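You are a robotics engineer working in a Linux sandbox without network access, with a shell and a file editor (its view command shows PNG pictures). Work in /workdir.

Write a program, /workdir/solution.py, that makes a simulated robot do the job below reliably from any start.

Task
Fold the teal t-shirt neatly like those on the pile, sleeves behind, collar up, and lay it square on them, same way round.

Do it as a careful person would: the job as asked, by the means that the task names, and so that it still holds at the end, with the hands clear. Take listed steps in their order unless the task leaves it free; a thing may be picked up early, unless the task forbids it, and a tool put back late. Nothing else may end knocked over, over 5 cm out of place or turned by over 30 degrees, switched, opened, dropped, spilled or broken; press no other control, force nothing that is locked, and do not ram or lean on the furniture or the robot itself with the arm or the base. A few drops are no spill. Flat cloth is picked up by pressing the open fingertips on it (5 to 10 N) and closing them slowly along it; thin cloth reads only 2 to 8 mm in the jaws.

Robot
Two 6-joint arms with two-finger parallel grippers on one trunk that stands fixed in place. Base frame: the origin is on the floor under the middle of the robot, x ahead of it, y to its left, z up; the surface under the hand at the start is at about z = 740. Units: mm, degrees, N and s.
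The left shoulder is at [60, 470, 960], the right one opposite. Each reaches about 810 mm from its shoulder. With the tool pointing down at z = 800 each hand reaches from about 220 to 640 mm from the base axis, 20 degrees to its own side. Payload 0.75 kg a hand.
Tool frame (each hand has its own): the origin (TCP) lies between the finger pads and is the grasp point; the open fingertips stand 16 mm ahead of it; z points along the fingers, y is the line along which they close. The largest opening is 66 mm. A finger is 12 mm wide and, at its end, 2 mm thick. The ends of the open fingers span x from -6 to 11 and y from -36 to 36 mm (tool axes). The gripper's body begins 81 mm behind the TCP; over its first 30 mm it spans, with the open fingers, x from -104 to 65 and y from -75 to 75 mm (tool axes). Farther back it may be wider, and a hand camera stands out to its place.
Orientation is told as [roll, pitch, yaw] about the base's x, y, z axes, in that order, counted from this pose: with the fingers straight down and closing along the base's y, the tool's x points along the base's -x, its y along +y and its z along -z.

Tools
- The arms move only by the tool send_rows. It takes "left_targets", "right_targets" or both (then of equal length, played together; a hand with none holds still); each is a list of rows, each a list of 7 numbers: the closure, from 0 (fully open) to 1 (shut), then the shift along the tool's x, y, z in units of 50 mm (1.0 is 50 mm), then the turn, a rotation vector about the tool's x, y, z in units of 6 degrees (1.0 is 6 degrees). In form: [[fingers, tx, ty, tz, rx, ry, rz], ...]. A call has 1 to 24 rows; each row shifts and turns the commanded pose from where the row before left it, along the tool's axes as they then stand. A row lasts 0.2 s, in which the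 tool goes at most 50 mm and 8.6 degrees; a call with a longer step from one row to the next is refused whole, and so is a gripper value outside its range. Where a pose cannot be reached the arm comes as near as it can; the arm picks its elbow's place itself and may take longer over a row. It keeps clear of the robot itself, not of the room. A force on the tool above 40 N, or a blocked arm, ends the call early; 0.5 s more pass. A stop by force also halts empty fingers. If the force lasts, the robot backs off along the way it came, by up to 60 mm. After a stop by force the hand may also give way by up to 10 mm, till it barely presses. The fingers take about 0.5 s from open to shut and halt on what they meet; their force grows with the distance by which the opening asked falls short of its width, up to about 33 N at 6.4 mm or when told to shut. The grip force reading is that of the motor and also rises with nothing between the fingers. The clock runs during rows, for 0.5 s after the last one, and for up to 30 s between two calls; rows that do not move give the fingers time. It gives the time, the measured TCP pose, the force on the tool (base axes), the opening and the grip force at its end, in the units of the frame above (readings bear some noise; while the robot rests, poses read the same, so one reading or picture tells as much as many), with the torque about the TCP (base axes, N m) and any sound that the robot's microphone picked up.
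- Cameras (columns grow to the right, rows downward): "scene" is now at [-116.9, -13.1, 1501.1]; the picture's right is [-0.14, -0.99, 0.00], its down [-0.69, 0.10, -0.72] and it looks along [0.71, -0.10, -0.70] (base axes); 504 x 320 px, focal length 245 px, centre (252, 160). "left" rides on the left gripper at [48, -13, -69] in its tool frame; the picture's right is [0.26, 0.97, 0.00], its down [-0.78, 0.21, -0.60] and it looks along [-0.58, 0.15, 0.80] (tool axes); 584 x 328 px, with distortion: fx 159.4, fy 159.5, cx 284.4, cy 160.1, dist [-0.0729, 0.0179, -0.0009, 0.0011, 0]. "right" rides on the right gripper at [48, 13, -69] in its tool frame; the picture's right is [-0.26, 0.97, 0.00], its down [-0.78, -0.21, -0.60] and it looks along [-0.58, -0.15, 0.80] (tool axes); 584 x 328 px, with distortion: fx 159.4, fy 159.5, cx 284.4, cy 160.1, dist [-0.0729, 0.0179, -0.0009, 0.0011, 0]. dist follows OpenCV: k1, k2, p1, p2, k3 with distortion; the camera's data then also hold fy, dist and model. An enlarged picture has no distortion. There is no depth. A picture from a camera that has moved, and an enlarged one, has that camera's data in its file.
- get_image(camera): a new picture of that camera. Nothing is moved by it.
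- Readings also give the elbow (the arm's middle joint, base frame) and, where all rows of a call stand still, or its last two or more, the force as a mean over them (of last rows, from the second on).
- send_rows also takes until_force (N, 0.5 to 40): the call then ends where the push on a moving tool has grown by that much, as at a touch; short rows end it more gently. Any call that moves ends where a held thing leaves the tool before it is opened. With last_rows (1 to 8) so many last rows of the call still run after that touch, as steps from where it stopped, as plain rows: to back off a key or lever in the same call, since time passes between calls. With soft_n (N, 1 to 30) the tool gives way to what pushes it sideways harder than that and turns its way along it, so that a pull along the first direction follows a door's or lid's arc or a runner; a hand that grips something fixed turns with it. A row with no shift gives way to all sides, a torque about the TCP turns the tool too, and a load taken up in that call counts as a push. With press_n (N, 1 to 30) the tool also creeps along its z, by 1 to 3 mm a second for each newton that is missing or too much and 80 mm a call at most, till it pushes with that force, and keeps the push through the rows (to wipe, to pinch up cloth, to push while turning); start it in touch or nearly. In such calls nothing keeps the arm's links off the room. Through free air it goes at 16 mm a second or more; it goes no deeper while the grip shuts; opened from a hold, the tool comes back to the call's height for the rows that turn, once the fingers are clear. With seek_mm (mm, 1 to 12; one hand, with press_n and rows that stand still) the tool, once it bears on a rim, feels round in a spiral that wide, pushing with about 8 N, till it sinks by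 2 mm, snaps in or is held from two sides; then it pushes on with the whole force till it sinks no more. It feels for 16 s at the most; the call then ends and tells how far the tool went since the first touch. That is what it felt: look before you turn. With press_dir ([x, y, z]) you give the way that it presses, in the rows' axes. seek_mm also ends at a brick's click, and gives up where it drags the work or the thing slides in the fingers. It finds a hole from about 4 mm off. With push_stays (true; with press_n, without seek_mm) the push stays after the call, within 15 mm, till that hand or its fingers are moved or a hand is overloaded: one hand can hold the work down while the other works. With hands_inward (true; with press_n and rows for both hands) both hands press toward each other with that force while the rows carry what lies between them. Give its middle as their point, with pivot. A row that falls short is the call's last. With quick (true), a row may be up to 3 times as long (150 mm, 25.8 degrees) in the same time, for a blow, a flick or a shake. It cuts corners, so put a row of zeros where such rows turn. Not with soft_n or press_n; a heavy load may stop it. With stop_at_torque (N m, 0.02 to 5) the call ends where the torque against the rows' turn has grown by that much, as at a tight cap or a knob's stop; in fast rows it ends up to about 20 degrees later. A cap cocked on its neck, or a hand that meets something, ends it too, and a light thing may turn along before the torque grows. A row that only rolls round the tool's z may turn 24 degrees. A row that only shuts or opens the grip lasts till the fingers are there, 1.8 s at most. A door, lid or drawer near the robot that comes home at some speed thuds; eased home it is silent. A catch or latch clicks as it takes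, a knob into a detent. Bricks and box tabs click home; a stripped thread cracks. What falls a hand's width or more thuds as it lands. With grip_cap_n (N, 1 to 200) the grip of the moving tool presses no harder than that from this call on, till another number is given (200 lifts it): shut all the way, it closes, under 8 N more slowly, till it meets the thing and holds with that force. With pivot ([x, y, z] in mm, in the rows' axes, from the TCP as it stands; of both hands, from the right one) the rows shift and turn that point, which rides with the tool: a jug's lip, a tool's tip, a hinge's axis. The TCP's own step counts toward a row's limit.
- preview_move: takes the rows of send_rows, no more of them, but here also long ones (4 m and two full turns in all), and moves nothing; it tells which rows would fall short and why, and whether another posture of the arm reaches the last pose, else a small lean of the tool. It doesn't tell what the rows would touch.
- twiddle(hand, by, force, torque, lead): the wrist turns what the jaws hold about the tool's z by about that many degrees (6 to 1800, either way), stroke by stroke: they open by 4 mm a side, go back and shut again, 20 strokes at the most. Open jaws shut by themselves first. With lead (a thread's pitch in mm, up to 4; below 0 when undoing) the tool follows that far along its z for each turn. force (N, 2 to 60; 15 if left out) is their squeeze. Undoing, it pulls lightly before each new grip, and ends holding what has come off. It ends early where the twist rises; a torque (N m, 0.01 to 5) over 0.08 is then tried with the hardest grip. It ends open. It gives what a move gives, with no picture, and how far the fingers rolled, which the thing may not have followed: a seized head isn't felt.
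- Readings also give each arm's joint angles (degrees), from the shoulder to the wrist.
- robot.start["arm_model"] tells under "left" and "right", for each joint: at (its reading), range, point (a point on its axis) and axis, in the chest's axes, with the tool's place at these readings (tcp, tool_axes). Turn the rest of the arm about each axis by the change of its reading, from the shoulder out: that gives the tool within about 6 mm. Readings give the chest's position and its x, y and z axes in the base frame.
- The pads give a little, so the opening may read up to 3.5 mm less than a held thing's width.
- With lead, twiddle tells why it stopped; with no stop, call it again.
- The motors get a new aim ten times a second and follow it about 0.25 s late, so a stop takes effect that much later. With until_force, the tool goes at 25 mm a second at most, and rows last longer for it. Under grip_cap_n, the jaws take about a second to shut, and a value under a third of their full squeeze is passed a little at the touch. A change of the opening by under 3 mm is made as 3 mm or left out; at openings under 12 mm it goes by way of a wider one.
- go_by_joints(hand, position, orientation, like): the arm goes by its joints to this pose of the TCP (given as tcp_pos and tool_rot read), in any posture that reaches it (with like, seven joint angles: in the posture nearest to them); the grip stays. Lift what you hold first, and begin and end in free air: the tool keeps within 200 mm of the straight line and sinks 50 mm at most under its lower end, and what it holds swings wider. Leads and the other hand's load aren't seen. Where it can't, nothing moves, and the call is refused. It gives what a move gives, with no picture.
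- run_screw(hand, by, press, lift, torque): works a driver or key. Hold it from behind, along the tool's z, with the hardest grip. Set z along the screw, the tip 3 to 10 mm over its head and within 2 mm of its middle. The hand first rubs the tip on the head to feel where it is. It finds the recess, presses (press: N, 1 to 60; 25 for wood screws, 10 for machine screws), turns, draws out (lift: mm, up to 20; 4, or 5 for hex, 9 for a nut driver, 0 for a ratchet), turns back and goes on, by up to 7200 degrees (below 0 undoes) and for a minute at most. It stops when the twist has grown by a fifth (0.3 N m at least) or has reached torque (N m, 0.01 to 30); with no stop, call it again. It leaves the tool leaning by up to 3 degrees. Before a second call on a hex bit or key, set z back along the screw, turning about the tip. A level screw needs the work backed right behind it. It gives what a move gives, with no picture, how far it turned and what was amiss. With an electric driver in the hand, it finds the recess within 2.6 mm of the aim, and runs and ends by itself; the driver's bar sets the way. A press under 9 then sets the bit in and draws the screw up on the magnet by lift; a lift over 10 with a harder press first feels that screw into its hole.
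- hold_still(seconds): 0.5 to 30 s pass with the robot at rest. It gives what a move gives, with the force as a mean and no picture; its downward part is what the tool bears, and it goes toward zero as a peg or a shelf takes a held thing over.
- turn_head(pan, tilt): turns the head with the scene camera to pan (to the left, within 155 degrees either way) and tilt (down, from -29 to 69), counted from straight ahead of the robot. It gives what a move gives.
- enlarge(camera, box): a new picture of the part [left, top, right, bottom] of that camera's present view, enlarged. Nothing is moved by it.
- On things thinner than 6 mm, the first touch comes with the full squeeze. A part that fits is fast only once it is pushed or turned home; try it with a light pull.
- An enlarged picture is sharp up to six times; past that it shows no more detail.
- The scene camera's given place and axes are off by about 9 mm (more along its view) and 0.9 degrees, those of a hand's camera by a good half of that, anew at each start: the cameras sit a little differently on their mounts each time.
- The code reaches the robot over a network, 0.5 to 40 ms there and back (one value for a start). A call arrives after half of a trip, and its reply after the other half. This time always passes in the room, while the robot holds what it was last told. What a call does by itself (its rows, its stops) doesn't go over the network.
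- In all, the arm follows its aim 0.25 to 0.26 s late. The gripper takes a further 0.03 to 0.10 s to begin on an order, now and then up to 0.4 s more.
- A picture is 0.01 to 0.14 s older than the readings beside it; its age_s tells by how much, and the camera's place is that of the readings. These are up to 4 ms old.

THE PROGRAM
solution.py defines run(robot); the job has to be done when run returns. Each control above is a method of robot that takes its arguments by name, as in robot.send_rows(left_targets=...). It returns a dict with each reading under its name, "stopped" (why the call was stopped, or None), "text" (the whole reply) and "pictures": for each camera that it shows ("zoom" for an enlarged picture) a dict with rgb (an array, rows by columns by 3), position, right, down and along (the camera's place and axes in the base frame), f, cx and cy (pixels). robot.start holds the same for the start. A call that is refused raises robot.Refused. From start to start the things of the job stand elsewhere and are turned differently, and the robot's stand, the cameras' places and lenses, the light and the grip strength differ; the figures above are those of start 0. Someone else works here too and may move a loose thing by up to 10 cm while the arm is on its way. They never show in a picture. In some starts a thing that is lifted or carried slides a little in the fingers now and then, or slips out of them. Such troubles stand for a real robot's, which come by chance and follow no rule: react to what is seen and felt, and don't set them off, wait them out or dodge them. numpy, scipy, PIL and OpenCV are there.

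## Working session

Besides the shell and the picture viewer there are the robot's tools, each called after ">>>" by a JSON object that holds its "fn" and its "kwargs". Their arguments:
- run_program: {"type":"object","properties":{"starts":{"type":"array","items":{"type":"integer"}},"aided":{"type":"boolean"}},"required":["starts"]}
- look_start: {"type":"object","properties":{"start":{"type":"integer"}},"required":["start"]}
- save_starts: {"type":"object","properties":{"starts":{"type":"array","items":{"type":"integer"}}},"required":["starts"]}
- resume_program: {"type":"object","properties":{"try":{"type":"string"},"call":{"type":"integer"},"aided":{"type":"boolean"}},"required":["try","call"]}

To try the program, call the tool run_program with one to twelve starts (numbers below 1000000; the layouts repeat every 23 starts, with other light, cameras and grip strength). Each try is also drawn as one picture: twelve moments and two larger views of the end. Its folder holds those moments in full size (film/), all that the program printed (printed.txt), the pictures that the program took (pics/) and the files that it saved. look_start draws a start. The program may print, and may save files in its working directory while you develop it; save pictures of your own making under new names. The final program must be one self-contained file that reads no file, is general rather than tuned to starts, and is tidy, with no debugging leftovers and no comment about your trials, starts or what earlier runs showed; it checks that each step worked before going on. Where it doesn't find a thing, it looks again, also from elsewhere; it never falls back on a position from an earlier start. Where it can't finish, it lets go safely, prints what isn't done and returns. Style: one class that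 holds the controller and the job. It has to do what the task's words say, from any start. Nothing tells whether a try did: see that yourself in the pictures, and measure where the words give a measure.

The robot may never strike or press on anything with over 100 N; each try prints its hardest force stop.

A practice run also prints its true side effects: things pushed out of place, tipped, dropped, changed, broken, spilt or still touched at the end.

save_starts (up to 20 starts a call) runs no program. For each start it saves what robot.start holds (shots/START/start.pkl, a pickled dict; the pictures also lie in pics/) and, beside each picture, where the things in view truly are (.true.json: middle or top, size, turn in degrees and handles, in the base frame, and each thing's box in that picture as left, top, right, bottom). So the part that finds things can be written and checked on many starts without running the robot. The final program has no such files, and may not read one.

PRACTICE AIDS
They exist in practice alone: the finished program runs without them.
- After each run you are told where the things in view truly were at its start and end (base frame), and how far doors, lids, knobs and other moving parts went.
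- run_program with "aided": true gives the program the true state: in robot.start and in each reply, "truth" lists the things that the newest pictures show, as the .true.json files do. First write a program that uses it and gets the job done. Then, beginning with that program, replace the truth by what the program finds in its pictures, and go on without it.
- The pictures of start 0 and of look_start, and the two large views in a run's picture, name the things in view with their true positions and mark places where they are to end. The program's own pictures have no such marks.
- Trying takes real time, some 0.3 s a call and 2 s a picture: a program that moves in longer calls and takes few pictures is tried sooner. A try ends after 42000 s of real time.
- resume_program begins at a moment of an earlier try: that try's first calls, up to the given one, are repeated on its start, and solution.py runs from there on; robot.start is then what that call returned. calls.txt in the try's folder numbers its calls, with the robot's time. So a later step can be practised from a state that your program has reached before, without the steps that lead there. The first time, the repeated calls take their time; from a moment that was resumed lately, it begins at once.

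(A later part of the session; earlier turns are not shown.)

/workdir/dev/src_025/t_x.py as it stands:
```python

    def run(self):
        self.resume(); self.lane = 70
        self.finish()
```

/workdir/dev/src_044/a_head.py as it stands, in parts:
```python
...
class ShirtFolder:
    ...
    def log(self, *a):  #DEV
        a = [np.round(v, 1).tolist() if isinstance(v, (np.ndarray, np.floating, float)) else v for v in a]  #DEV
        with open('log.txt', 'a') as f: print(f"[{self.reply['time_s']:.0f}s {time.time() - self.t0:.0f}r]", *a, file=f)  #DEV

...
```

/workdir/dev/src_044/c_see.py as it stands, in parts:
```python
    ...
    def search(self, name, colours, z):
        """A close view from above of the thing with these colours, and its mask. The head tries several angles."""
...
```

```bash
cd /workdir && cat dev/src/c_see.py dev/src/e_shirt.py
```

```text
    # ---------------------------------------------------------------- seeing

    def camera(self, picture, mount=None):
        """The 3 x 4 matrix of a picture, corrected for how the camera sits on its mount."""
        mount = self.mount if mount is None else mount
        axes = np.array([picture[k] for k in ('right', 'down', 'along')], float)
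        place = np.array(picture['position']) + mount[3:] @ axes
        axes = Rotation.from_rotvec(np.radians(mount[:3])).as_matrix() @ axes
        lens = np.array([[picture['f'], 0, picture['cx'] - .5], [0, picture['f'], picture['cy'] - .5], [0, 0, 1]])
        return lens @ np.c_[axes, -axes @ place]

    def pixels(self, picture, points, mount=None):
        matrix = self.camera(picture, mount)
        seen = np.asarray(points, float) @ matrix[:, :3].T + matrix[:, 3]
        return seen[..., :2] / seen[..., 2:]

    def turn_head(self, pan, tilt):
        if (pan, tilt) != self.head:
            self.head, self.reply = (pan, tilt), self.robot.turn_head(pan=pan, tilt=tilt)
        self.overview = self.robot.get_image(camera='scene')['pictures']['scene']

    def photograph(self, low, high, z=TABLE):
        """An enlarged picture of the level rectangle between two corners."""
        spots = self.pixels(self.overview, [(x, y, z) for x in (low[0], high[0]) for y in (low[1], high[1])])
        size = self.overview['rgb'].shape[1::-1]
        box = [*np.clip(spots.min(0), 0, size), *np.clip(spots.max(0) + 1, 0, size)]
        reply = self.robot.enlarge(camera='scene', box=[int(v) for v in box])
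        self.truth = reply.get('truth', [])  #DEV
        return reply['pictures']['zoom']

    def from_above(self, picture, z):
        """The picture laid onto the plane at height z, with the table's white as 1."""
        plane = np.array([[0, 1, MAP_ORIGIN[0]], [1, 0, MAP_ORIGIN[1]], [0, 0, z], [0, 0, 1]])
        view = cv2.warpPerspective(picture['rgb'], self.camera(picture) @ plane, MAP_SHAPE[::-1],
                                   flags=cv2.INTER_LINEAR | cv2.WARP_INVERSE_MAP)
        return (cv2.GaussianBlur(view, (0, 0), 1) / self.white).astype(np.float32)

    @staticmethod
    def disc(radius):
        return cv2.getStructuringElement(cv2.MORPH_ELLIPSE, (2 * radius + 1,) * 2)

    def blob(self, mask):
        """The largest patch of a mask, with its holes filled."""
        mask = cv2.morphologyEx(mask.astype(np.uint8), cv2.MORPH_OPEN, self.disc(2))
        mask = cv2.morphologyEx(mask, cv2.MORPH_CLOSE, self.disc(3))
        outlines = cv2.findContours(mask, cv2.RETR_EXTERNAL, cv2.CHAIN_APPROX_NONE)[0]
        return cv2.drawContours(np.zeros_like(mask), sorted(outlines, key=cv2.contourArea)[-1:], -1, 1, -1) > 0

    @staticmethod
    def points(mask):
        return np.argwhere(mask) + MAP_ORIGIN

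    @staticmethod
    def holds(mask, points):
        """Whether the mask is set at each of the points."""
        index = np.clip(np.round(np.asarray(points) - MAP_ORIGIN).astype(int), 0, np.subtract(MAP_SHAPE, 1))
        return mask[index[..., 0], index[..., 1]]

    @staticmethod
    def teal(view):
        red, green, blue = np.moveaxis(view, -1, 0)
        return (red < .8 * green) & (blue > .92 * green) & (blue < 1.4 * green + .02) & (green > .025)

    @staticmethod
    def colourfulness(view):
        return 1 - view.min(-1) / (view.max(-1) + 1e-3)

    def survey_table(self):
        """Takes the table's colour and outline; returns where it is bare."""
        self.white = np.ones(3)
        view = self.from_above(self.overview, TABLE)
        self.white = np.median(view[160:620, 170:1070].reshape(-1, 3), 0)
        view = cv2.GaussianBlur(view / self.white, (0, 0), 3)
        bare = (self.colourfulness(view) < .1) & (view[..., 1] > .55)
        bare[:int(NEAREST - MAP_ORIGIN[0]) - 10] = False
        bare = cv2.morphologyEx(bare.astype(np.uint8), cv2.MORPH_OPEN, self.disc(15)) > 0
        left, top, width, height = cv2.boundingRect(self.blob(bare).astype(np.uint8))
        self.near = max(NEAREST, top + MAP_ORIGIN[0] + 8)
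        self.table = np.zeros(MAP_SHAPE, bool)
        self.table[top * (self.near > NEAREST + 15):top + height, left:left + width] = True
        self.log('table', top + MAP_ORIGIN[0], top + height + MAP_ORIGIN[0], left + MAP_ORIGIN[1], left + width + MAP_ORIGIN[1], self.white)  #DEV
        return bare & self.table

    def sight_fingertip(self, hand):
        """Where the near corner of the shut fingertips is and where a picture shows it, if it does."""
        place, axes = self.measured(hand)
        corner = place + 11 * axes[:, 0]
        picture = self.photograph(corner[:2] - 70, corner[:2] + 70, corner[2])
        expected, beside, ahead = self.pixels(picture, [corner, corner + axes[:, 1], corner + axes[:, 2]])
        scale = np.linalg.norm(beside - expected)
        image = cv2.GaussianBlur(picture['rgb'], (0, 0), 1) / self.white
        dark = (image[..., 1] < .68 * np.percentile(image[..., 1], 75)) & (self.colourfulness(image) < .25)
        finger = np.argwhere(self.blob(dark))[:, ::-1]
        finger = finger[np.linalg.norm(finger - expected, axis=1) < 64 * scale]
        if len(finger) < 200:
            return None
        lead = finger @ (ahead - expected) / np.linalg.norm(ahead - expected)
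        seen = finger[lead > lead.max() - 3].mean(0)
        return (picture, corner, seen, scale) if np.linalg.norm(seen - expected) < 48 * scale else None

    def calibrate(self):
        """Finds how the head camera sits on its mount from the sight of the fingertips over bare table."""
        self.turn_head(*HEAD_POSES[0])
        room = cv2.distanceTransform(self.survey_table().astype(np.uint8), cv2.DIST_L2, 5)
        eye, z = np.array(self.overview['position']), TABLE + 95
        spots = {h: [] for h in HANDS}
        for h, wish in itertools.product(HANDS, ((520, 400), (540, 260), (500, 110))):
            grid = np.array([(x, SIDE[h] * y) for x in range(460, 600, 20) for y in range(110, 500, 20)], float)
            backdrop = eye[:2] + (grid - eye[:2]) * (eye[2] - TABLE) / (eye[2] - z)
            cost = (np.linalg.norm(grid * [1, SIDE[h]] - wish, axis=1) + 20 * np.maximum(0, 50 - self.holds(room, backdrop))
                    + 3 * np.maximum(0, np.linalg.norm(grid - SHOULDER[h][:2], axis=1) - 580))
            spots[h].append([*grid[np.argmin(cost)], z])
        sights = []
        for pair in zip(*spots.values()):
            self.move({h: self.pose(h, spot, self.tool(self.azimuth(spot - eye), 3)) for h, spot in zip(HANDS, pair)}, opening=0)
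            sights += filter(None, map(self.sight_fingertip, HANDS))

        def misfit(mount):
            errors = [(self.pixels(picture, place, mount) - seen) / scale / 3 for picture, place, seen, scale in sights]
            return np.concatenate([*errors, mount[:3] / .7, mount[3:] / 6])

        self.mount = least_squares(misfit, np.zeros(6), loss='soft_l1').x
        self.log('mount', self.mount, 'res', misfit(self.mount)[:-6] * 3)  #DEV
        self.park()

    def search(self, name, colours, z):
        """A close view from above of the thing with these colours, and its mask. The head tries several angles."""
        for head in HEAD_POSES:
            self.turn_head(*head)
            points = self.points(self.blob(colours(self.from_above(self.overview, z)) & self.table))
            if len(points) > 8000:
                picture = self.photograph(points.min(0) - 35, points.max(0) + 35, z)
                self.picture = picture  #DEV
                view = self.from_above(picture, z)
                mask = self.blob(colours(view) & self.table)
                if mask.sum() > 8000:
                    return view, mask
        raise RuntimeError(f'{name} is not to be seen')

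    def rectangle(self, points):
        """Middle, azimuth of the longer side, and (length, width) of the rectangle around points."""
        middle, size, azimuth = cv2.minAreaRect(points.astype(np.float32))
        return np.array(middle), azimuth + 90 * (size[1] > size[0]), np.array(sorted(size)[::-1])

    # ---------------------------------------------------------------- seeing the shirt

    def look(self, z=TABLE + 4):
        """The shirt from above: its points, the distance from its outline, and the points of its print."""
        view, mask = self.search('the teal t-shirt', self.teal, z)
        points = self.points(mask)
        inside = cv2.distanceTransform(mask.astype(np.uint8), cv2.DIST_L2, 5)
        outside = cv2.distanceTransform((~mask).astype(np.uint8), cv2.DIST_L2, 5)
        printed = (view[..., 0] > 1.9 * np.median(view[..., 0][mask])) & (view[..., 0] > .75 * view[..., 1]) & (inside > 6)
        shirt = SimpleNamespace(view=view, mask=mask, points=points, distance=outside - inside, print_mask=printed,
                                printed=self.points(printed), front_up=printed.sum() > 2500)
        self.shots += 1; import pickle; pickle.dump((self.picture, self.mount, self.white, self.true('teal'), z), open(f'look{self.shots:02d}.pkl', 'wb'))  #DEV
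        self.log('look', self.shots, 'area', len(points), 'print', len(shirt.printed), self.true('teal'))  #DEV
        return shirt

    @staticmethod
    def beyond(shirt, places):
        """How far outside the shirt's outline each place is; negative inside."""
        return map_coordinates(shirt.distance, (np.atleast_2d(places) - MAP_ORIGIN).T, order=1, mode='nearest')

    def edge(self, shirt, start, azimuth):
        """Where a line from a place on the shirt leaves it."""
        line = start + np.arange(500)[:, None] * self.way(azimuth)
        return line[np.argmax(self.beyond(shirt, line) > 0)]

    def fit(self, shirt, end):
        """Lays the outline of a smooth shirt, whose lower edge lies about at end, over the seen one."""
        across = np.linspace(-135, 135, 11)
        top = np.c_[np.interp(np.abs(.9 * across), *SHOULDER_LINE), .9 * across]

        def gaps(pose):
            sides = [(along, side) for side in (BODY, -BODY) for along in np.arange(end + 15, max(end + 30, -75), 30)]
            marks = np.vstack([top, np.c_[np.full(11, pose[3]), across], sides])
            found = self.beyond(shirt, pose[:2] + marks @ self.frame(pose[2]))
            if end > HEM:       # the hem may show beyond the shoulders
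                found[:11] -= found[:11].clip(top[:, 0] - COLLAR, 0)
            return found

        def misfit(pose):
            astray = (shirt.printed.mean(0) - pose[:2]) / 1.5 if len(shirt.printed) > 300 else np.zeros(2)
            return np.r_[gaps(pose), astray, (pose[3] - end) / 10]

        guesses = [[*(shirt.points.mean(0) - (COLLAR + end) / 2 * self.way(azimuth)), azimuth, end] for azimuth in range(-180, 180, 30)]
        best = min((least_squares(misfit, guess, loss='soft_l1', f_scale=6, x_scale=[1, 1, .3, 1], max_nfev=25) for guess in guesses),
                   key=lambda result: result.cost).x
        errors = np.abs(gaps(best))
        self.log('fit', best, 'mean', errors.mean(), *[np.round(v).astype(int).tolist() for v in np.split(gaps(best), [11, 22])])  #DEV
        return SimpleNamespace(origin=best[:2], azimuth=self.wrap(best[2]), end=best[3], worst=errors.max(), mean=errors.mean())

    def tips(self, shirt):
        """The corners and flaps that stick out of the shirt: rows of x, y and how far they do."""
        radius = min(55, -.75 * shirt.distance.min())
        proud = (cv2.distanceTransform((shirt.distance > -radius).astype(np.uint8), cv2.DIST_L2, 5) - radius) * shirt.mask
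        count, labels = cv2.connectedComponents((proud > 4).astype(np.uint8))
        patches = [labels == label for label in range(1, count)]
        return np.array([[*np.average(self.points(patch), 0, proud[patch] ** 2), proud[patch].max()] for patch in patches]).reshape(-1, 3)

    def depth(self):
        """How far from an edge to pinch; it varies after a miss."""
        return 17 + self.misses % 3 * 5

    def inset(self, shirt, place, hand):
        """The nearest place deep enough inside the outline to pinch, within the hand's reach if that is close."""
        deep = self.points(shirt.distance <= max(-self.depth(), shirt.distance.min() + 3))
        deep = deep[deep[:, 0] >= min(self.near + 6, deep[:, 0].max())]
        far = np.linalg.norm(deep - SHOULDER[hand][:2], axis=1) > 698
        return deep[np.argmin(np.linalg.norm(deep - place, axis=1) + 35 * far)]

    def packet(self):
        """The shirt on the pile, with the middle and azimuth of the rectangle around it."""
        packet = self.look(PACKET_LEVEL)
        packet.middle, azimuth, _ = self.rectangle(packet.points)
        packet.azimuth = self.pile[1] + self.wrap(azimuth - self.pile[1], 90)
        self.log('packet', packet.middle, packet.azimuth, self.true('red'), self.true('blue'))  #DEV
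        return packet

    def side(self, points, azimuth):
        """How far the bulk of one side of a rectangle of points lies from the origin, and how far its outermost point."""
        outward, sideways = self.frame(azimuth) @ points.T
        return np.median([outward[np.abs(sideways - step) < 5].max(initial=0) for step in range(-70, 71, 10)]), outward.max()

    def placed(self, packet):
        """The packet's points along and across the pile. What shows beyond the near side is the lowest layer."""
        placed = self.on_pile(packet.points)
        placed[:, 0] += np.clip(-min(PILE_SIZE[0] / 2, self.side(placed, 180)[0]) - placed[:, 0], 0, PARALLAX)
        return placed

    def overhang(self, packet):
        """How far the packet's edges lie from the pile's. Rows: near and right, far and left."""
        placed = self.placed(packet)
        return np.array([placed.min(0) + PILE_SIZE / 2, placed.max(0) - PILE_SIZE / 2])

    def slant(self, packet):
        """The angle by which the packet's right edge is turned from the pile's."""
        along, across = self.on_pile(packet.points).T
        near, far = (across[np.abs(along - at) < 10].min(initial=0) for at in (-65, 65))
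        return self.azimuth([130, far - near])

    def wrinkles(self, packet, left=np.inf):
        """How unevenly the plain cloth is shaded, up to a line that far left of the pile's middle."""
        shade = np.log(cv2.GaussianBlur(packet.view[..., 2], (0, 0), 2) + 1e-3)
        plain = (packet.distance < -16) & (cv2.dilate(packet.print_mask.astype(np.uint8), self.disc(14)) == 0)
        uneven = np.abs(shade - cv2.GaussianBlur(shade, (0, 0), 6))[plain][self.on_pile(self.points(plain))[:, 1] < left]
        return uneven.sum() / max(1, len(uneven))

    def faults(self, packet):
        """What is wrong with the shirt as it lies on the pile."""
        turned = self.frame(packet.azimuth - self.pile[1]).T
        points, printed = self.placed(packet) @ turned, self.on_pile(packet.printed) @ turned
        size, middle = np.ptp(points, axis=0), (points.min(0) + points.max(0)) / 2
        sticking_out = max(np.ptp(self.side(points - middle, turn)) for turn in (90, 180, 270))
        checks = {'its size is not that of the pile': np.abs(size - PILE_SIZE).max() > 23,
                  'its edges are off those of the pile': np.abs(self.overhang(packet)).max() > 22,
                  'it is not square': len(points) < .82 * size.prod() or abs(packet.azimuth - self.pile[1]) > 9,
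                  'a part sticks out': sticking_out > 15,
                  'it is wrinkled': self.wrinkles(packet) > .028,
                  'its front is not in the middle on top': len(printed) < 2800 or np.abs(printed.mean(0) - middle + [25, 0]).max() > 21}
        self.log('faults', size, 'edges', self.overhang(packet), 'fill', 100 * len(points) / size.prod(), 'out', sticking_out, 'wr', self.wrinkles(packet) * 1000, 'print', len(printed), printed.sum(0) / max(1, len(printed)) - middle, [k for k, v in checks.items() if v])  #DEV
        return [fault for fault, found in checks.items() if found]
```

```bash
cd /workdir && cat runs/044_start100/printed.txt | head; tail -5 runs/044_start100/calls.txt | cut -c1-200; ls runs | awk -F_ '{print $1}' | uniq -c | tail -20; python3 - <<'E'
import re,glob,ast,numpy as np
rows=[]
for run in ('039','041','043','044'):
    for d in sorted(glob.glob(f'runs/{run}_start*')):
        L=open(d+'/log.txt').read().split('\n'); last=None
        for l in L:
            m=re.search(r'inhold (\[\[.*?\]\])',l)
            if m: last=np.array(ast.literal_eval(m[1]))
            m=re.search(r'faults (\[.*?\]) edges (\[\[.*?\]\])',l)
            if m:
                e=np.array(ast.literal_eval(m[2])); rows.append(np.r_[last.ravel(),e.ravel()])
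                print(d[5:],'held',last.ravel(),'free',e.ravel(),'size',m[1])
r=np.array(rows); print(r.mean(0).round(1), r.std(0).round(1))
E
```

```text
134 185.8 s send_rows
135 189.0 s send_rows
136 189.8 s go_by_joints
137 189.8 s get_image
138 189.8 s enlarge
     12 025
     12 026
     12 027
      1 028
      1 029
     12 030
     12 031
     12 032
     12 033
     12 034
     12 035
     12 036
     12 037
     12 038
     12 039
      1 040
     12 041
      8 042
     12 043
     12 044
039_start20 held [ 1.6  2.9  1.3 -8.6] free [ 5.   1.5 -0.9 -5.1] size [223.3, 182.6]
039_start21 held [11.5  8.8  8.8  1.7] free [12.5  4.2 -0.5  8.9] size [219.3, 186.9]
039_start22 held [13.1 10.   3.5 -2.2] free [12.1  9.2  6.5 10. ] size [224.2, 190.5]
039_start23 held [ 6.   1.1  4.7 -4.9] free [12.4 -4.   2.8  0.1] size [220.2, 181.3]
039_start35 held [ 7.1  3.5 10.  -8.9] free [ 7.6  0.4  4.7 -4. ] size [233.3, 176.0]
039_start36 held [ 3.8 -2.7 -2.8 -3.4] free [ 5.1 -5.6 -1.2  7.2] size [222.8, 198.9]
039_start37 held [10.3  2.4  4.9  8.1] free [10.3 -0.5  1.7 11.5] size [225.1, 197.8]
039_start38 held [ 7.9 11.4  7.2 -3. ] free [ 9.   9.2 -2.9  7.1] size [217.0, 185.7]
039_start39 held [10.5 12.2  0.9 -2.9] free [13.1 10.6  3.1  7.9] size [220.0, 186.1]
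039_start40 held [ 6.7  7.7 -5.1  1.4] free [ 8.7  3.6 -2.1  5.2] size [217.5, 187.6]
039_start41 held [ 6.9  3.6 -7.5 -8.7] free [ 7.7  3.3 -7.3 -0.1] size [214.1, 185.6]
039_start42 held [ 4.   0.5 -1.  -3.5] free [ 6.   1.5  4.  12.5] size [228.5, 198.6]
041_start47 held [ 9.2  9.   7.7 -2.3] free [10.1  7.7  5.7  6.1] size [222.8, 187.4]
041_start48 held [12.4 -4.2 10.8 -3.2] free [12.9 -4.7  1.2  5.9] size [220.2, 193.0]
041_start49 held [10.7  9.5  1.8 -4. ] free [ 4.1  7.6  1.  10.9] size [230.9, 188.0]
041_start50 held [ 8.  -3.4 -5.1 -3.7] free [ 7.5 -2.7 -5.1 12.8] size [222.8, 198.7]
041_start51 held [-15.7  -0.9  10.6   0.2] free [-15.1  -2.4   6.7   2.6] size [242.5, 188.6]
041_start51 held [-7.6 -6.7  4.2  4.1] free [-8.7 -7.5  8.5  7.7] size [240.6, 199.9]
041_start52 held [ 7.7  9.9 -5.  -3.4] free [ 7.2  8.8 -8.3  2.9] size [213.7, 183.0]
041_start53 held [-8.3  7.  -3.9 -1.6] free [-8.5  6.  -1.2  6. ] size [232.6, 190.0]
041_start54 held [ 0.6 -0.8  0.7  2.1] free [ 0.6 -0.8 -0.1  7.7] size [231.3, 192.8]
041_start55 held [ -7.5   8.5  -5.5 -10.5] free [-7.5  7.5 -6.5 -2.5] size [230.0, 177.1]
041_start56 held [  2.8   4.4  -0.8 -11.5] free [ 3.8  0.2 -4.2  0.1] size [221.2, 190.7]
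041_start57 held [ 9.4  4.6 -6.4  0.3] free [11.   3.8 -5.9 14.2] size [213.7, 199.2]
041_start58 held [ 11.9  14.3   9.3 -13.1] free [12.2 12.5  9.  -5.8] size [225.2, 170.4]
043_start69 held [ 9.3 12.1 18.2 -3.1] free [12.1  8.5 12.9  3.7] size [233.5, 180.5]
043_start73 held [  8.8  -5.   10.4 -14.7] free [ 11.8 -12.1  10.3  -6.5] size [228.9, 191.7]
043_start74 held [10.3  0.6 -4.2  7.1] free [ 9.3 -2.9 -2.1  8.3] size [218.9, 199.4]
043_start75 held [ 1.8 -1.5 -8.3 -0. ] free [ 3.3 -2.  -2.   7.1] size [225.7, 195.9]
043_start77 held [9.8 6.1 3.4 7.3] free [9.1 3.9 8.4 7.8] size [223.4, 193.8]
043_start78 held [18.3 16.5 12.3 -9.4] free [18.3 13.7  3.3  3.1] size [212.6, 176.7]
043_start79 held [  1.3  12.1   2.6 -14.2] free [ 5.7  7.2  3.5 -6.3] size [227.5, 174.3]
043_start81 held [10.6 11.   9.3 -4.9] free [10.7  6.8  8.3 -1. ] size [225.6, 182.8]
043_start82 held [ 11.8 -15.6  16.   -1. ] free [ 12.5 -18.2   6.4   5.6] size [223.7, 208.2]
043_start85 held [10.9 10.   7.8 -4.6] free [13.3  7.1  0.5  4.7] size [217.9, 184.5]
043_start87 held [ 5.4  8.1 15.1 -6.2] free [6.7 6.2 2.5 1.2] size [224.8, 184.0]
043_start88 held [ 5.  6. -4. -7.] free [10.  5.  7.  2.] size [226.9, 185.4]
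044_start100 held [ 8.7 11.   4.8 -1.4] free [10.6  9.6  4.  17.7] size [223.3, 196.0]
044_start102 held [  1.5  13.2  -1.7 -10.2] free [ 0.2  7.9 -7.2 -0.9] size [220.8, 174.7]
044_start104 held [10.9 13.2  4.4 -6.8] free [ 9.7 11.8  2.8  4. ] size [227.8, 175.3]
044_start105 held [ 5.1 -1.  -1.4 -6. ] free [ 5.1 -0.9  6.1  7.5] size [231.2, 196.1]
044_start112 held [11.7 -0.4  9.7 -3.9] free [10.8 -0.5  9.7  2.1] size [227.8, 190.5]
044_start120 held [ 1.6  3.7  2.9 -4.2] free [1.6 1.3 7.1 5.3] size [236.4, 190.9]
044_start123 held [ 4.4  4.1 -5.6 -6.1] free [4.6 3.8 5.  8.1] size [230.7, 192.0]
044_start128 held [ 5.2 10.5  0.3 -7.1] free [ 7.1  9.9 -0.3 13.7] size [221.7, 193.7]
044_start92 held [ 0.1  7.5 -0.5 -4.7] free [0.3 6.7 4.5 5.2] size [234.0, 186.0]
044_start96 held [  3.1   7.8  -9.3 -11.1] free [ 2.7  5.9 -7.8  3.8] size [219.7, 186.3]
044_start97 held [-5.3 -3.9  6.7 -4.4] free [-5.  -4.1  4.4  9.2] size [234.2, 204.6]
044_start98 held [ 0.  -5.4 -1.3 -6.3] free [ 0.  -5.6  4.   2.8] size [235.0, 194.9]
[ 5.6  4.8  2.7 -4.2  6.3  2.8  2.   4.9] [6.4 6.6 6.7 5.1 6.6 6.5 5.2 5.5]
```

```bash
cd /workdir && cat dev/src/f_hold.py; for r in 035 036 037 038; do for d in runs/${r}_start*; do echo $d; grep -E '\] packet' $d/log.txt | tail -2 | cut -c1-120;  done; done | head -60
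```

```text
    # ---------------------------------------------------------------- holding cloth

    def stances(self, hand, place, ridge=0., weight=0.):
        """The tool axes with which a hand can pinch at a place, each with a cost for leaning and missing the ridge."""
        outward = self.azimuth(place - SHOULDER[hand])
        found = []
        for off, lean in itertools.product(np.arange(-90, 90, 7.5), range(0, 43, 3)):
            axes = self.tool(outward + self.wrap(ridge + off - outward, 180), lean)
            if self.strain(hand, place - [0, 0, 8], axes[:, 2]) <= -2:
                found.append((lean ** 2 / 30 + weight * abs(off), axes))
        return found

    def stand(self, places, ridge, weight):
        """The best poses for pinching at places, hand: (x, y, z), that keep the grippers apart; or None."""
        choices = itertools.product(*(self.stances(h, place, ridge, weight) for h, place in places.items()))
        for choice in sorted(choices, key=lambda choice: sum(cost for cost, _ in choice)):
            poses = {h: (place, axes) for (h, place), (_, axes) in zip(places.items(), choice)}
            if len(poses) == 1 or self.gap(poses) > 22:
                return poses
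        return None

    def holding(self):
        return [h for h in HANDS if self.opening[h] == 0 and self.reply[h + '_grip_width'] > 1.1]

    def pinch(self, poses, force=6, opening=46, draw=9):
        """Presses the open fingertips on the cloth and shuts them. False, with the hands parked, if they miss it.

        A leaning hand tends to skid as it shuts, so it is drawn back a little.
        """
        self.log('pinch', *[np.r_[p[:2], self.azimuth(a[:, 1]) - 90, np.degrees(np.arccos(min(1, -a[2, 2])))] for p, a in poses.values()])  #DEV
        self.touch_down(poses, opening, force)
        if opening > 46:
            self.move(self.shifted(poses, [0, 0, 0]), rows=7, opening=14, gently=True, press_n=force)
        shut = {h: (self.aim[h][0] + [*(-draw * axes[:2, 2]), -1], self.aim[h][1]) for h, (_, axes) in poses.items()}
        for _ in range(3):
            if self.move(shut, opening=0, press_n=force):
                break
        self.say('pinched')  #DEV
        self.move(self.shifted(poses, [0, 0, 4]), rows=3)
        self.say('eased')  #DEV
        self.yaw = {h: self.azimuth(axes[:, 1]) - 90 - self.bar()[3] for h, (_, axes) in poses.items()}
        if len(self.holding()) == len(poses):
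            return True
        self.misses += 1
        self.release()
        return False

    def release(self):
        for _ in range(3):
            if self.move(self.shifted(HANDS, [0, 0, 2]), rows=3, opening=28):
                break
        self.move({h: self.pose(h, place - 50 * axes[:, 2] + [0, 0, 25], axes) for h, (place, axes) in self.aim.items()})
        self.park()
        self.ends = []

    def bar(self):
        """The line between the hands: x, y, z of its middle, its azimuth and half its length."""
        left, right = (self.aim[h][0] for h in HANDS)
        return np.array([*(left + right) / 2, self.azimuth(left - right), np.linalg.norm((left - right)[:2]) / 2])

    def carry(self, *stops, step=46., steady=None, **options):
        """Takes the bar through stops, each a dict of what changes. True if both hands still hold.

        A stop's rise is how much higher the right hand is than the left.
        """
        sag = {h: np.clip(self.aim[h][0][2] - self.measured(h)[0][2], 0, 30) for h in HANDS}
        now, legs = np.append(self.bar() - [0, 0, np.mean(list(sag.values())), 0, 0], stops[0].get('rise', 0)), []
        for stop in stops:
            change = np.array([stop.get(name, value) for name, value in zip(('x', 'y', 'z', 'azimuth', 'half', 'rise'), now)]) - now
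            change[3] = self.wrap(change[3])
            way = np.linalg.norm(change[:3]) + abs(np.radians(change[3])) * now[4] + abs(change[4])
            count = int(np.ceil(max(way / step, abs(change[3]) / 7, 1)))
            for x, y, z, azimuth, half, rise in now + np.outer(np.arange(1, count + 1) / count, change):
                places = {h: [x, y, z + sag[h]] + SIDE[h] * np.append(half * self.way(azimuth), -rise / 2) for h in HANDS}
                legs.append(self.steady_poses(places, azimuth, *steady) if steady else self.upright_poses(places, azimuth))
            now = now + change
        done = self.move(*legs, step=49.5, **options)
        self.say('carried')  #DEV
        return done and len(self.holding()) == 2

    def upright_poses(self, places, azimuth):
        """Poses for both hands that lean apart only as far as the grippers need."""
        for lean in range(0, 46, 3):
            poses = {h: self.pose(h, places[h], self.tilt(azimuth, -SIDE[h] * lean) @ self.tool(azimuth + self.yaw[h])) for h in HANDS}
            if self.gap(poses) > 26:
                break
        return poses

    def steady_poses(self, places, azimuth, along, across):
        """Poses for both hands that keep near one lean, along and across the bar, so that the held edge isn't twisted."""
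        pitch, roll = (v.reshape(-1, 1) for v in np.meshgrid(np.arange(-70, 71, 4), np.arange(-68, 69, 4)))

        def ranked(hand, cost):
            axes = self.tilt(azimuth + 90, roll) @ self.tilt(azimuth, pitch) @ self.tool(azimuth + self.yaw[hand])
            lowest = places[hand][2] + (axes[:, 2] @ GRIPPER.T).min(1)
            cost = cost[:, 0] + 500 * self.strain(hand, places[hand], axes[..., 2]).clip(0) + 200 * (TABLE + 70 - lowest).clip(0)
            return axes[np.argsort(cost)]

        left = ranked('left', (pitch - along) ** 2 + .15 * (roll - across) ** 2)[0]
        for right in ranked('right', .3 * pitch ** 2 + .5 * (roll - across) ** 2)[:900]:
            poses = {'left': (places['left'], left), 'right': (places['right'], right)}
            if self.gap(poses) > 24:
                break
        return poses

    def stretch(self, least, most):
        """Draws the hands apart until the cloth is taut. Below least it is pulled harder, as far as the grip bears it."""
        for attempt in range(4):
            before, azimuth = dict(self.aim), self.bar()[3]
            self.carry({'half': most}, step=15, until_force=7 + 2.5 * attempt)
            outward = np.append(self.way(azimuth), 0)
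            gains = [(self.aim[h][0] - before[h][0]) @ outward for h in HANDS]
            self.aim = {h: (before[h][0] + gain * outward, self.aim[h][1]) for h, gain in zip(HANDS, gains)}
            self.log('taut', self.bar()[4])  #DEV
            if min(self.reply[h + '_gripper_force'] for h in HANDS) < 10:
                least = min(least, BODY)
            if len(self.holding()) < 2 or self.bar()[4] > least or attempt > 1 and gains[0] - gains[1] < 12:
                break
        return len(self.holding()) == 2

    def set_down(self):
        """Lays down whatever is still held, drawing it out along the table, and lets go."""
        holding = self.holding()
        if len(holding) == 2:
            self.carry({'z': TABLE + 400}, {'x': 280, 'y': self.lane(), 'azimuth': 90}, {'x': 520, 'z': TABLE + 14})
        elif holding:
            hand, other = holding[0], HANDS[holding[0] == 'left']
            place, axes = self.aim[hand][0], self.tool(self.azimuth(self.aim[hand][1][:, 1]) - 90)
            self.move(self.shifted([other], [0, 90 * SIDE[other], 60]), opening=28)
            self.park([other])
            path = np.vstack([np.linspace(place, [*place[:2], TABLE + 480], 7)[1:],
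                              np.linspace([*place[:2], TABLE + 480], [320, 170, TABLE + 480], 7)[1:],
                              np.linspace([320, 170, TABLE + 440], [520, self.lane() - 60, TABLE + 30], 12)])
            self.move(*[{hand: self.pose(hand, place, axes)} for place in path])
        self.release()

    def let_go(self, laid):
        """Lets go where the hands are if the shirt was laid, else sets it down first."""
        if laid:
            self.release()
        else:
            self.set_down()
        return laid

runs/035_start0
[201s 3437r] packet [379.6, -206.0] -25.6 None None
[225s 3692r] packet [352.6, -344.1] 1.6 {'centre': [354.0, -357.0, 771.0], 'yaw': -88.0} {'centre': [366.0, -361.0, 750.
runs/035_start1
[208s 3571r] packet [353.2, -180.6] -6.3 None None
[230s 3743r] packet [338.6, -263.8] -13.4 None None
runs/035_start10
[249s 4298r] packet [519.9, -316.7] -26.6 None None
[262s 4360r] packet [538.8, -274.8] -19.4 None None
runs/035_start13
[232s 4118r] packet [491.0, -212.9] -47.5 None None
[256s 4323r] packet [424.7, -331.6] -11.3 {'centre': [431.0, -344.0, 771.0], 'yaw': -102.0} {'centre': [439.0, -348.0, 7
runs/035_start15
[204s 3447r] packet [386.1, -129.8] 2.9 None None
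[230s 3700r] packet [419.4, -260.4] 29.4 None None
runs/035_start16
[222s 3340r] packet [329.4, -98.7] -4.3 None None
[250s 3665r] packet [376.7, -299.2] 35.5 {'centre': [403.0, -316.0, 771.0], 'yaw': -51.0} None
runs/035_start3
[204s 3466r] packet [386.8, -149.9] 3.0 None None
[229s 3672r] packet [409.2, -264.2] 27.9 None None
runs/035_start4
[221s 4158r] packet [511.6, -232.1] -51.7 None None
[244s 4296r] packet [449.1, -326.7] -20.0 {'centre': [454.0, -327.0, 771.0], 'yaw': -108.0} None
runs/035_start5
[216s 4052r] packet [425.4, -238.2] -37.5 None None
[242s 4268r] packet [370.8, -414.2] 8.7 {'centre': [378.0, -416.0, 771.0], 'yaw': -81.0} {'centre': [391.0, -413.0, 750.
runs/035_start6
[253s 4265r] packet [427.7, -396.2] 34.4 {'centre': [425.0, -399.0, 771.0], 'yaw': -61.0} {'centre': [427.0, -353.0, 750
[265s 4344r] packet [453.2, -380.9] 36.2 {'centre': [451.0, -384.0, 771.0], 'yaw': -59.0} {'centre': [443.0, -345.0, 750
runs/035_start8
[217s 3898r] packet [484.4, -205.7] -46.1 None None
[242s 4217r] packet [415.5, -377.5] -0.0 {'centre': [443.0, -388.0, 771.0], 'yaw': -87.0} {'centre': [451.0, -389.0, 750
runs/035_start9
[199s 3138r] packet [382.1, -131.9] 2.8 None None
[222s 3383r] packet [390.3, -236.3] 7.8 None None
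runs/036_start11
[154s 3096r] packet [424.1, -175.9] -7.7 {'centre': [431.0, -178.0, 771.0], 'yaw': -102.0} {'centre': [439.0, -191.0, 75
[164s 3186r] packet [420.9, -167.6] -4.9 None None
runs/036_start12
[180s 3194r] packet [331.5, -166.6] -28.6 None None
[203s 3282r] packet [314.5, -260.5] 0.0 None None
runs/036_start14
[144s 2703r] packet [354.5, -242.2] -33.0 {'centre': [355.0, -246.0, 771.0], 'yaw': -119.0} {'centre': [359.0, -253.0, 7
[153s 2773r] packet [349.0, -236.5] -29.4 None None
runs/036_start17
[166s 2887r] packet [455.2, -136.1] -10.0 None None
[193s 3074r] packet [496.3, -310.7] 15.9 None None
runs/036_start18
[176s 3097r] packet [403.1, -126.1] 7.8 None None
[201s 3257r] packet [428.6, -245.7] 12.3 None None
runs/036_start19
[169s 3215r] packet [465.5, -124.5] 0.0 None None
[194s 3325r] packet [484.4, -181.9] 25.8 None None
runs/036_start2
[139s 2755r] packet [328.9, -244.3] -31.2 {'centre': [332.0, -241.0, 771.0], 'yaw': -122.0} {'centre': [335.0, -249.0, 7
[148s 2864r] packet [330.0, -244.4] -29.3 None None
runs/036_start24
[161s 2943r] packet [352.1, -185.8] -15.9 None None
[184s 3060r] packet [339.2, -257.8] -17.7 None None
```

```bash
cd /workdir && ls dev dev/src; cat dev/build.sh; ls -d runs/040* runs/042*; diff <(sed -n '1,2000p' runs/042*/solution.py | head -1100) runs/043_start69/solution.py | head -80; cat dev/mock2.py | head -80
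```

```text
dev:
acc.py
acc2.py
acc3.py
bias.py
build.sh
c1.py
cal32.py
cal32b.py
decide.py
e1.py
e10.py
e11.py
e2.py
e3.py
e4.py
e5.py
e6.py
e7.py
e8.py
e9.py
feas.py
fin.py
final.py
first.py
flap.py
flow.py
flt.py
h.py
hang.py
held.py
hrect.py
inhold.py
lays.py
lib.py
looks.py
m1.py
mock.py
mock2.py
mont.py
neat.py
off.py
ortho.py
outs.py
plan.py
plan2.py
pushes.py
pz.py
rel.py
rev.py
roll.py
sdat.py
seq.py
sh3.py
shear.py
shear2.py
show.sh
sides.py
sides2.py
src
src_025
src_026
src_027
src_030
src_031
src_033
src_035
src_036
src_037
src_038
src_039
src_041
src_043
src_044
strip.py
sum.py
t32.py
tang.py
tests.py
tfin.py
top.py
var.py
vis.py
x.sh
x1.py
x2.py
x3.py
xdat.py

dev/src:
a_head.py
b_move.py
c_see.py
d_pile.py
e_shirt.py
f_hold.py
g_job.py
cd /workdir; cat dev/src/[a-r]_*.py > solution.py; python3 -m py_compile solution.py && wc -l solution.py
runs/040_start35
runs/042_start36
runs/042_start42
runs/042_start51
runs/042_start52
runs/042_start54
runs/042_start55
runs/042_start56
runs/042_start58
55c55
<     X(robot).run()
---
>     ShirtFolder(robot).run()
670c670,673
<         """Takes the bar through stops, each a dict of what changes. True if both hands still hold."""
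---
>         """Takes the bar through stops, each a dict of what changes. True if both hands still hold.
> 
>         A stop's rise is how much higher the right hand is than the left.
>         """
672c675
<         now, legs = self.bar() - [0, 0, np.mean(list(sag.values())), 0, 0], []
---
>         now, legs = np.append(self.bar() - [0, 0, np.mean(list(sag.values())), 0, 0], stops[0].get('rise', 0)), []
674c677
<             change = np.array([stop.get(name, value) for name, value in zip(('x', 'y', 'z', 'azimuth', 'half'), now)]) - now
---
>             change = np.array([stop.get(name, value) for name, value in zip(('x', 'y', 'z', 'azimuth', 'half', 'rise'), now)]) - now
678,686c681,683
<             for x, y, z, azimuth, half in now + np.outer(np.arange(1, count + 1) / count, change):
<                 for lean in range(0, 46, 3):
<                     poses = {h: self.pose(h, [*([x, y] + SIDE[h] * half * self.way(azimuth)), z + sag[h]],
<                                           self.tilt(azimuth, -SIDE[h] * lean) @ self.tool(azimuth + self.yaw[h])) for h in HANDS}
<                     if self.gap(poses) > 26:
<                         break
<                 if steady:
<                     poses = self.steady_poses({h: poses[h][0] for h in HANDS}, azimuth, *steady)
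<                 legs.append(poses)
---
>             for x, y, z, azimuth, half, rise in now + np.outer(np.arange(1, count + 1) / count, change):
>                 places = {h: [x, y, z + sag[h]] + SIDE[h] * np.append(half * self.way(azimuth), -rise / 2) for h in HANDS}
>                 legs.append(self.steady_poses(places, azimuth, *steady) if steady else self.upright_poses(places, azimuth))
691a689,696
>     def upright_poses(self, places, azimuth):
>         """Poses for both hands that lean apart only as far as the grippers need."""
>         for lean in range(0, 46, 3):
>             poses = {h: self.pose(h, places[h], self.tilt(azimuth, -SIDE[h] * lean) @ self.tool(azimuth + self.yaw[h])) for h in HANDS}
>             if self.gap(poses) > 26:
>                 break
>         return poses
> 
908,909c913,914
<         The trim gives half the bar's length and its twist from the pile, a shift of the whole way along and
<         across the pile, and a skew that moves its high part further along.
---
>         The trim gives half the bar's length, its twist from the pile, its shift along and across the pile,
>         and its rise while the shirt hangs.
916c921
<             return np.sum(np.linalg.norm(at(trim.skew + along, line + across) - SHOULDER[hand][:2], axis=1) > reach)
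---
>             return np.sum(np.linalg.norm(at(along, line + across) - SHOULDER[hand][:2], axis=1) > reach)
919,921c924,927
<         ends = min(line[0] + too_far('left', 793), -80), -60, 120, max(line[-1] - too_far('right', 744), 180)
<         return self.carry(*[dict(zip('xy', at(np.interp(height, (22, 140), (0, trim.skew)), np.interp(across, (-113, -60, 120, 250), ends))),
<                                  z=TABLE + PILE_HEIGHT + height, azimuth=self.pile[1] + 180 + trim.twist, half=trim.half)
---
>         ends = min(line[0] + too_far('left', 793), -80), -60, 120, max(line[-1] - too_far('right', 743), 180)
>         return self.carry(*[dict(zip('xy', at(0, np.interp(across, (line[0], -60, 120, line[-1]), ends))),
>                                  z=TABLE + PILE_HEIGHT + height, azimuth=self.pile[1] + 180 + trim.twist,
>                                  half=trim.half, rise=np.interp(height, (30, 135), (0, trim.rise)))
930,931c936,937
<         along = ((left + right) / 2 - halved.origin) @ self.way(halved.azimuth) - (COLLAR + halved.end) / 2 + 14
<         trim = SimpleNamespace(half=np.linalg.norm(left - right) / 2 + 10, twist=0, shift=np.array([along, 0]), skew=0)
---
>         along = ((left + right) / 2 - halved.origin) @ self.way(halved.azimuth) - (COLLAR + halved.end) / 2 + 13
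>         trim = SimpleNamespace(half=np.linalg.norm(left - right) / 2 + 10, twist=0, shift=np.array([along, 0]), rise=2)
939,941c945,946
<         if held: self.experiment(trim)
<         for approach, tolerance in (((), .85), (LIFT, .93), (LIFT, 1), (LIFT, np.inf)):
<             self.log('test', 'lay', trim.shift, trim.skew, trim.twist)  #DEV
---
>         for approach, tolerance in (((), .85), (LIFT, .95), (LIFT, 1.05), (LIFT, np.inf)):
>             self.log('test', 'lay', trim.shift, trim.rise, trim.twist)  #DEV
946,954c951,959
<             overhang, slant = self.overhang(packet), self.slant(packet)
<             self.log('inhold', overhang, self.wrinkles(packet, 25) * 1000, 'slant', slant)  #DEV
<             off = np.clip(overhang.mean(0) - [3, 0], -20, 20)
<             if max(np.abs(overhang).max() / 19, abs(off[0]) / 11.5, np.ptp(overhang[:, 0]) / 20,
<                    abs(slant) / 6.5, self.wrinkles(packet, 25) / .03) < tolerance:
import sys;sys.path.insert(0,'/workdir/dev')
from mock import *
class Refused(Exception): pass
Mock.Refused=Refused
def go(pile,pics,method,variant=0):
    os.chdir('/tmp'); m=Mock(); f=S.ShirtFolder(m); f.sketch=lambda *a,**k:None
    f.say=lambda t:print('  ',t,*[(np.round(f.aim[h][0]).tolist(),round(np.degrees(np.arccos(min(1,-f.aim[h][1][2,2]))))) for h in S.HANDS],round(f.gap(f.aim))) if t=='carried' and '-v' in sys.argv else None
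    f.log=lambda *a:print(f'[{m.t:.0f}]',*[np.round(v).tolist() if isinstance(v,(np.ndarray,float)) else v for v in a][:9]) if a[0] not in ('look','fit') else None
    m.pic=pics[0][0]; f.calibrate=lambda:None; f.pile=pile; f.find_pile=lambda:None; f.overview=m.pic
    look=f.look; it=iter(pics)
    def nxt(*a,**k):
        m.pic,f.mount,f.white=next(it,pics[-1])[:3]; f.overview=m.pic
        return look(*a,**k)
    f.look=nxt; f.variant=variant; f.park(); print(getattr(f,method)()); print('time',m.t,'calls',m.calls)
if __name__=='__main__':
    L=lambda p:pickle.load(open('/workdir/runs/'+p,'rb'))
    seq=lambda s,*n:[L(f'026_start{s}/look{k:02d}.pkl') for k in n]
    import time;t=time.time()
    go((np.array([342.,-359.]),0.),seq(10,2)+seq(16,10)+seq(16,10)+seq(0,2,3,4,5,5,5)+[L(sorted(glob.glob('/workdir/runs/026_start0/look*'))[-2][14:])],'run'); print(time.time()-t)
```

```bash
cd /workdir && cat dev/x.sh dev/x3.py; cat dev/pz.py dev/shear2.py; grep -n -E '^\[[0-9]+s [0-9]+r\] (mount|table)' runs/044_start112/log.txt runs/044_start105/log.txt runs/044_start100/log.txt; awk '$2>205 && $2<240' runs/044_start112/calls.txt; awk '$2>178' runs/044_start105/calls.txt | head -30
```

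```text
# usage: x.sh RUNDIR  (experiment body in dev/src/t_x.py)
cd /workdir; python3 - "$1" <<'P'
import pickle,glob,sys
pic,mount,white,T,z=pickle.load(open(sorted(glob.glob(f'runs/{sys.argv[1]}/look*.pkl'))[0],'rb'))
src=''.join(open(f).read() for f in sorted(glob.glob('dev/src/[a-r]_*.py')))
src+=f'''
    def resume(self):
        self.aim = {{h: (PARK[h], DOWN) for h in HANDS}}; self.turn_head(); self.survey_table(); self.mount = np.array({mount.tolist()})
'''+open('dev/src/t_x.py').read()
open('solution.py','w').write(src); compile(src,'s','exec')
P
import glob
src=''.join(open(f).read() for f in sorted(glob.glob('dev/src/[a-r]_*.py')))
src=src.replace("ShirtFolder(robot).run()","X(robot).run()")
src=src.replace("        for approach, tolerance in (((), .85)","        if held: self.experiment(trim)\n        for approach, tolerance in (((), .85)")
src+='''

class Done(Exception):
    pass


class X(ShirtFolder):
    v = {}
    def steady_poses(self, places, azimuth, along, across):
        high = np.interp(np.mean([p[2] for p in places.values()]) - TABLE - PILE_HEIGHT - 15, (30, 135), (0, 1))
        places = {h: p - [0, 0, SIDE[h] * high * self.v.get('rise', 0) / 2] for h, p in places.items()}
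        return super().steady_poses(places, azimuth, self.v.get('along', along), across)
    def experiment(self, trim):
        first = True
        for name, v in (('base', {}), ('rise+16', dict(rise=16)), ('rise-16', dict(rise=-16)), ('twist-4', dict(twist=-4)), ('half+7', dict(half=7)), ('along-38', dict(along=-38)), ('base2', {})):
            self.v = v; t = SimpleNamespace(half=trim.half + v.get('half', 0), twist=v.get('twist', 0), shift=trim.shift, skew=0)
            self.log('test', name)
            if not (self.sweep([*(() if first else LIFT), (250, 295)], t, 46) and all(self.sweep(stops, t, 30) for stops in LAY)): break
            first = False
            packet = self.packet(); self.log('inhold', self.overhang(packet), self.wrinkles(packet, 25) * 1000, 'slant', self.slant(packet))
        raise Done
    def run(self):
        with suppress(Done): self.job()
'''
open('solution.py','w').write(src); compile(src,'s','exec')
import re,ast,sys,glob,numpy as np
for d in sorted(sum((glob.glob(f'/workdir/runs/{r}_*') for r in sys.argv[1:]),[]),key=lambda d:(int(d.split('start')[1]),d)):
    L=open(d+'/log.txt').read().split('\n'); cur=None; full=False
    for l in L:
        if '] faults' in l: full=True
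        m=re.search(r'\] push (\[.*?\]) (\[.*?\]) (\S+) (\S+)',l)
        if m: cur=[f"{d[14:]:12s} {'3' if full else '2'} h{float(m[3]):4.0f} {str(np.round(ast.literal_eval(m[1])).astype(int).tolist()):12s}"]; hd=np.radians(float(m[3]))
        elif cur and ('] pressed' in l or '] pushing' in l):
            p,e,F=[np.array(ast.literal_eval(v)) for v in re.findall(r'(\[[-\d, ]+\])',l[l.index('| r'):])]
            cur.append(f'{p[2]}({-(F[0]*np.cos(hd)+F[1]*np.sin(hd)):.0f},{F[2]})')
        elif cur and 'STOP' in l: cur.append('STOP')
        elif cur and '] pushed' in l: print(*cur); cur=None
import sys;sys.path.insert(0,'/workdir/dev')
from shear import *
from collections import defaultdict
R=defaultdict(dict)
for D in data(['034','035']):
    K=D['K']; R[(D['run'],D['s'])][(D['k'],D['name'])]=np.r_[K[0,0],K[2,0],K[1,0],K[3,0],K[0,1],K[2,1],D['own'][2,0],D['own'][0,0],D['own'][1,0],D['top'],D['wr']]
names=sorted({(k[0],n) for k,v in R.items() for n in v})
np.set_printoptions(linewidth=200,suppress=True)
print('                 nearR farR nearL farL  wnear wfar sleeve hemL hemR top wr')
for run,n in names:
    if n[0]==0: continue
    d=np.array([v[n]-v[(0,'0/0')] for k,v in R.items() if k[0]==run and n in v])
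    print(run,n,len(d),np.median(d,0).round(0),'mad',np.median(abs(d-np.median(d,0)),0).round(0)[:2])
runs/044_start112/log.txt:1:[6s 6r] table 227.0 900.0 -620.0 527.0 [169.0, 160.0, 150.0]
runs/044_start112/log.txt:2:[11s 14r] mount [1.1, 0.7, -1.1, -2.5, 3.0, 13.8] res [-0.7, 0.8, 1.3, -0.6, 1.6, -0.1, -4.3, 0.7]
runs/044_start105/log.txt:1:[6s 6r] table 223.0 851.0 -573.0 550.0 [176.0, 177.0, 166.0]
runs/044_start105/log.txt:2:[11s 13r] mount [0.6, -0.3, 0.4, 0.8, 2.0, 6.5] res [0.8, 0.1, -0.2, -0.4, 2.3, 0.3, -1.2, -0.6, -0.9, 0.2, -0.2, 0.9]
runs/044_start100/log.txt:1:[6s 6r] table 222.0 836.0 -550.0 553.0 [183.0, 173.0, 160.0]
runs/044_start100/log.txt:2:[11s 13r] mount [0.1, -0.6, 0.9, 0.7, 0.5, -2.0] res [1.9, 2.0, 1.1, -0.3, -1.2, 0.0, 0.5, -0.3, -2.4, -1.5, 0.2, 0.5]
141 206.9 s send_rows
142 206.9 s get_image
143 207.0 s enlarge
144 208.4 s send_rows
145 209.5 s send_rows
146 210.8 s send_rows
147 213.4 s go_by_joints
148 216.0 s go_by_joints
149 216.0 s get_image
150 216.0 s enlarge
151 219.9 s send_rows
152 221.1 s send_rows
153 222.3 s send_rows
154 223.6 s send_rows
155 225.3 s send_rows
156 226.7 s send_rows
157 228.2 s send_rows
158 229.5 s send_rows
159 231.2 s send_rows
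160 231.9 s send_rows
161 232.6 s send_rows
162 236.6 s send_rows
163 237.3 s go_by_joints
164 237.3 s get_image
165 237.4 s enlarge
166 239.9 s send_rows
127 182.3 s send_rows
128 183.0 s go_by_joints
129 183.7 s go_by_joints
130 183.7 s get_image
131 183.8 s enlarge
132 187.8 s send_rows
133 188.9 s send_rows
134 190.0 s send_rows
135 191.3 s send_rows
136 193.2 s send_rows
137 194.5 s send_rows
138 196.0 s send_rows
139 197.3 s send_rows
140 198.9 s send_rows
141 199.6 s send_rows
142 200.3 s send_rows
143 203.4 s send_rows
144 204.2 s go_by_joints
145 204.2 s get_image
146 204.3 s enlarge
```

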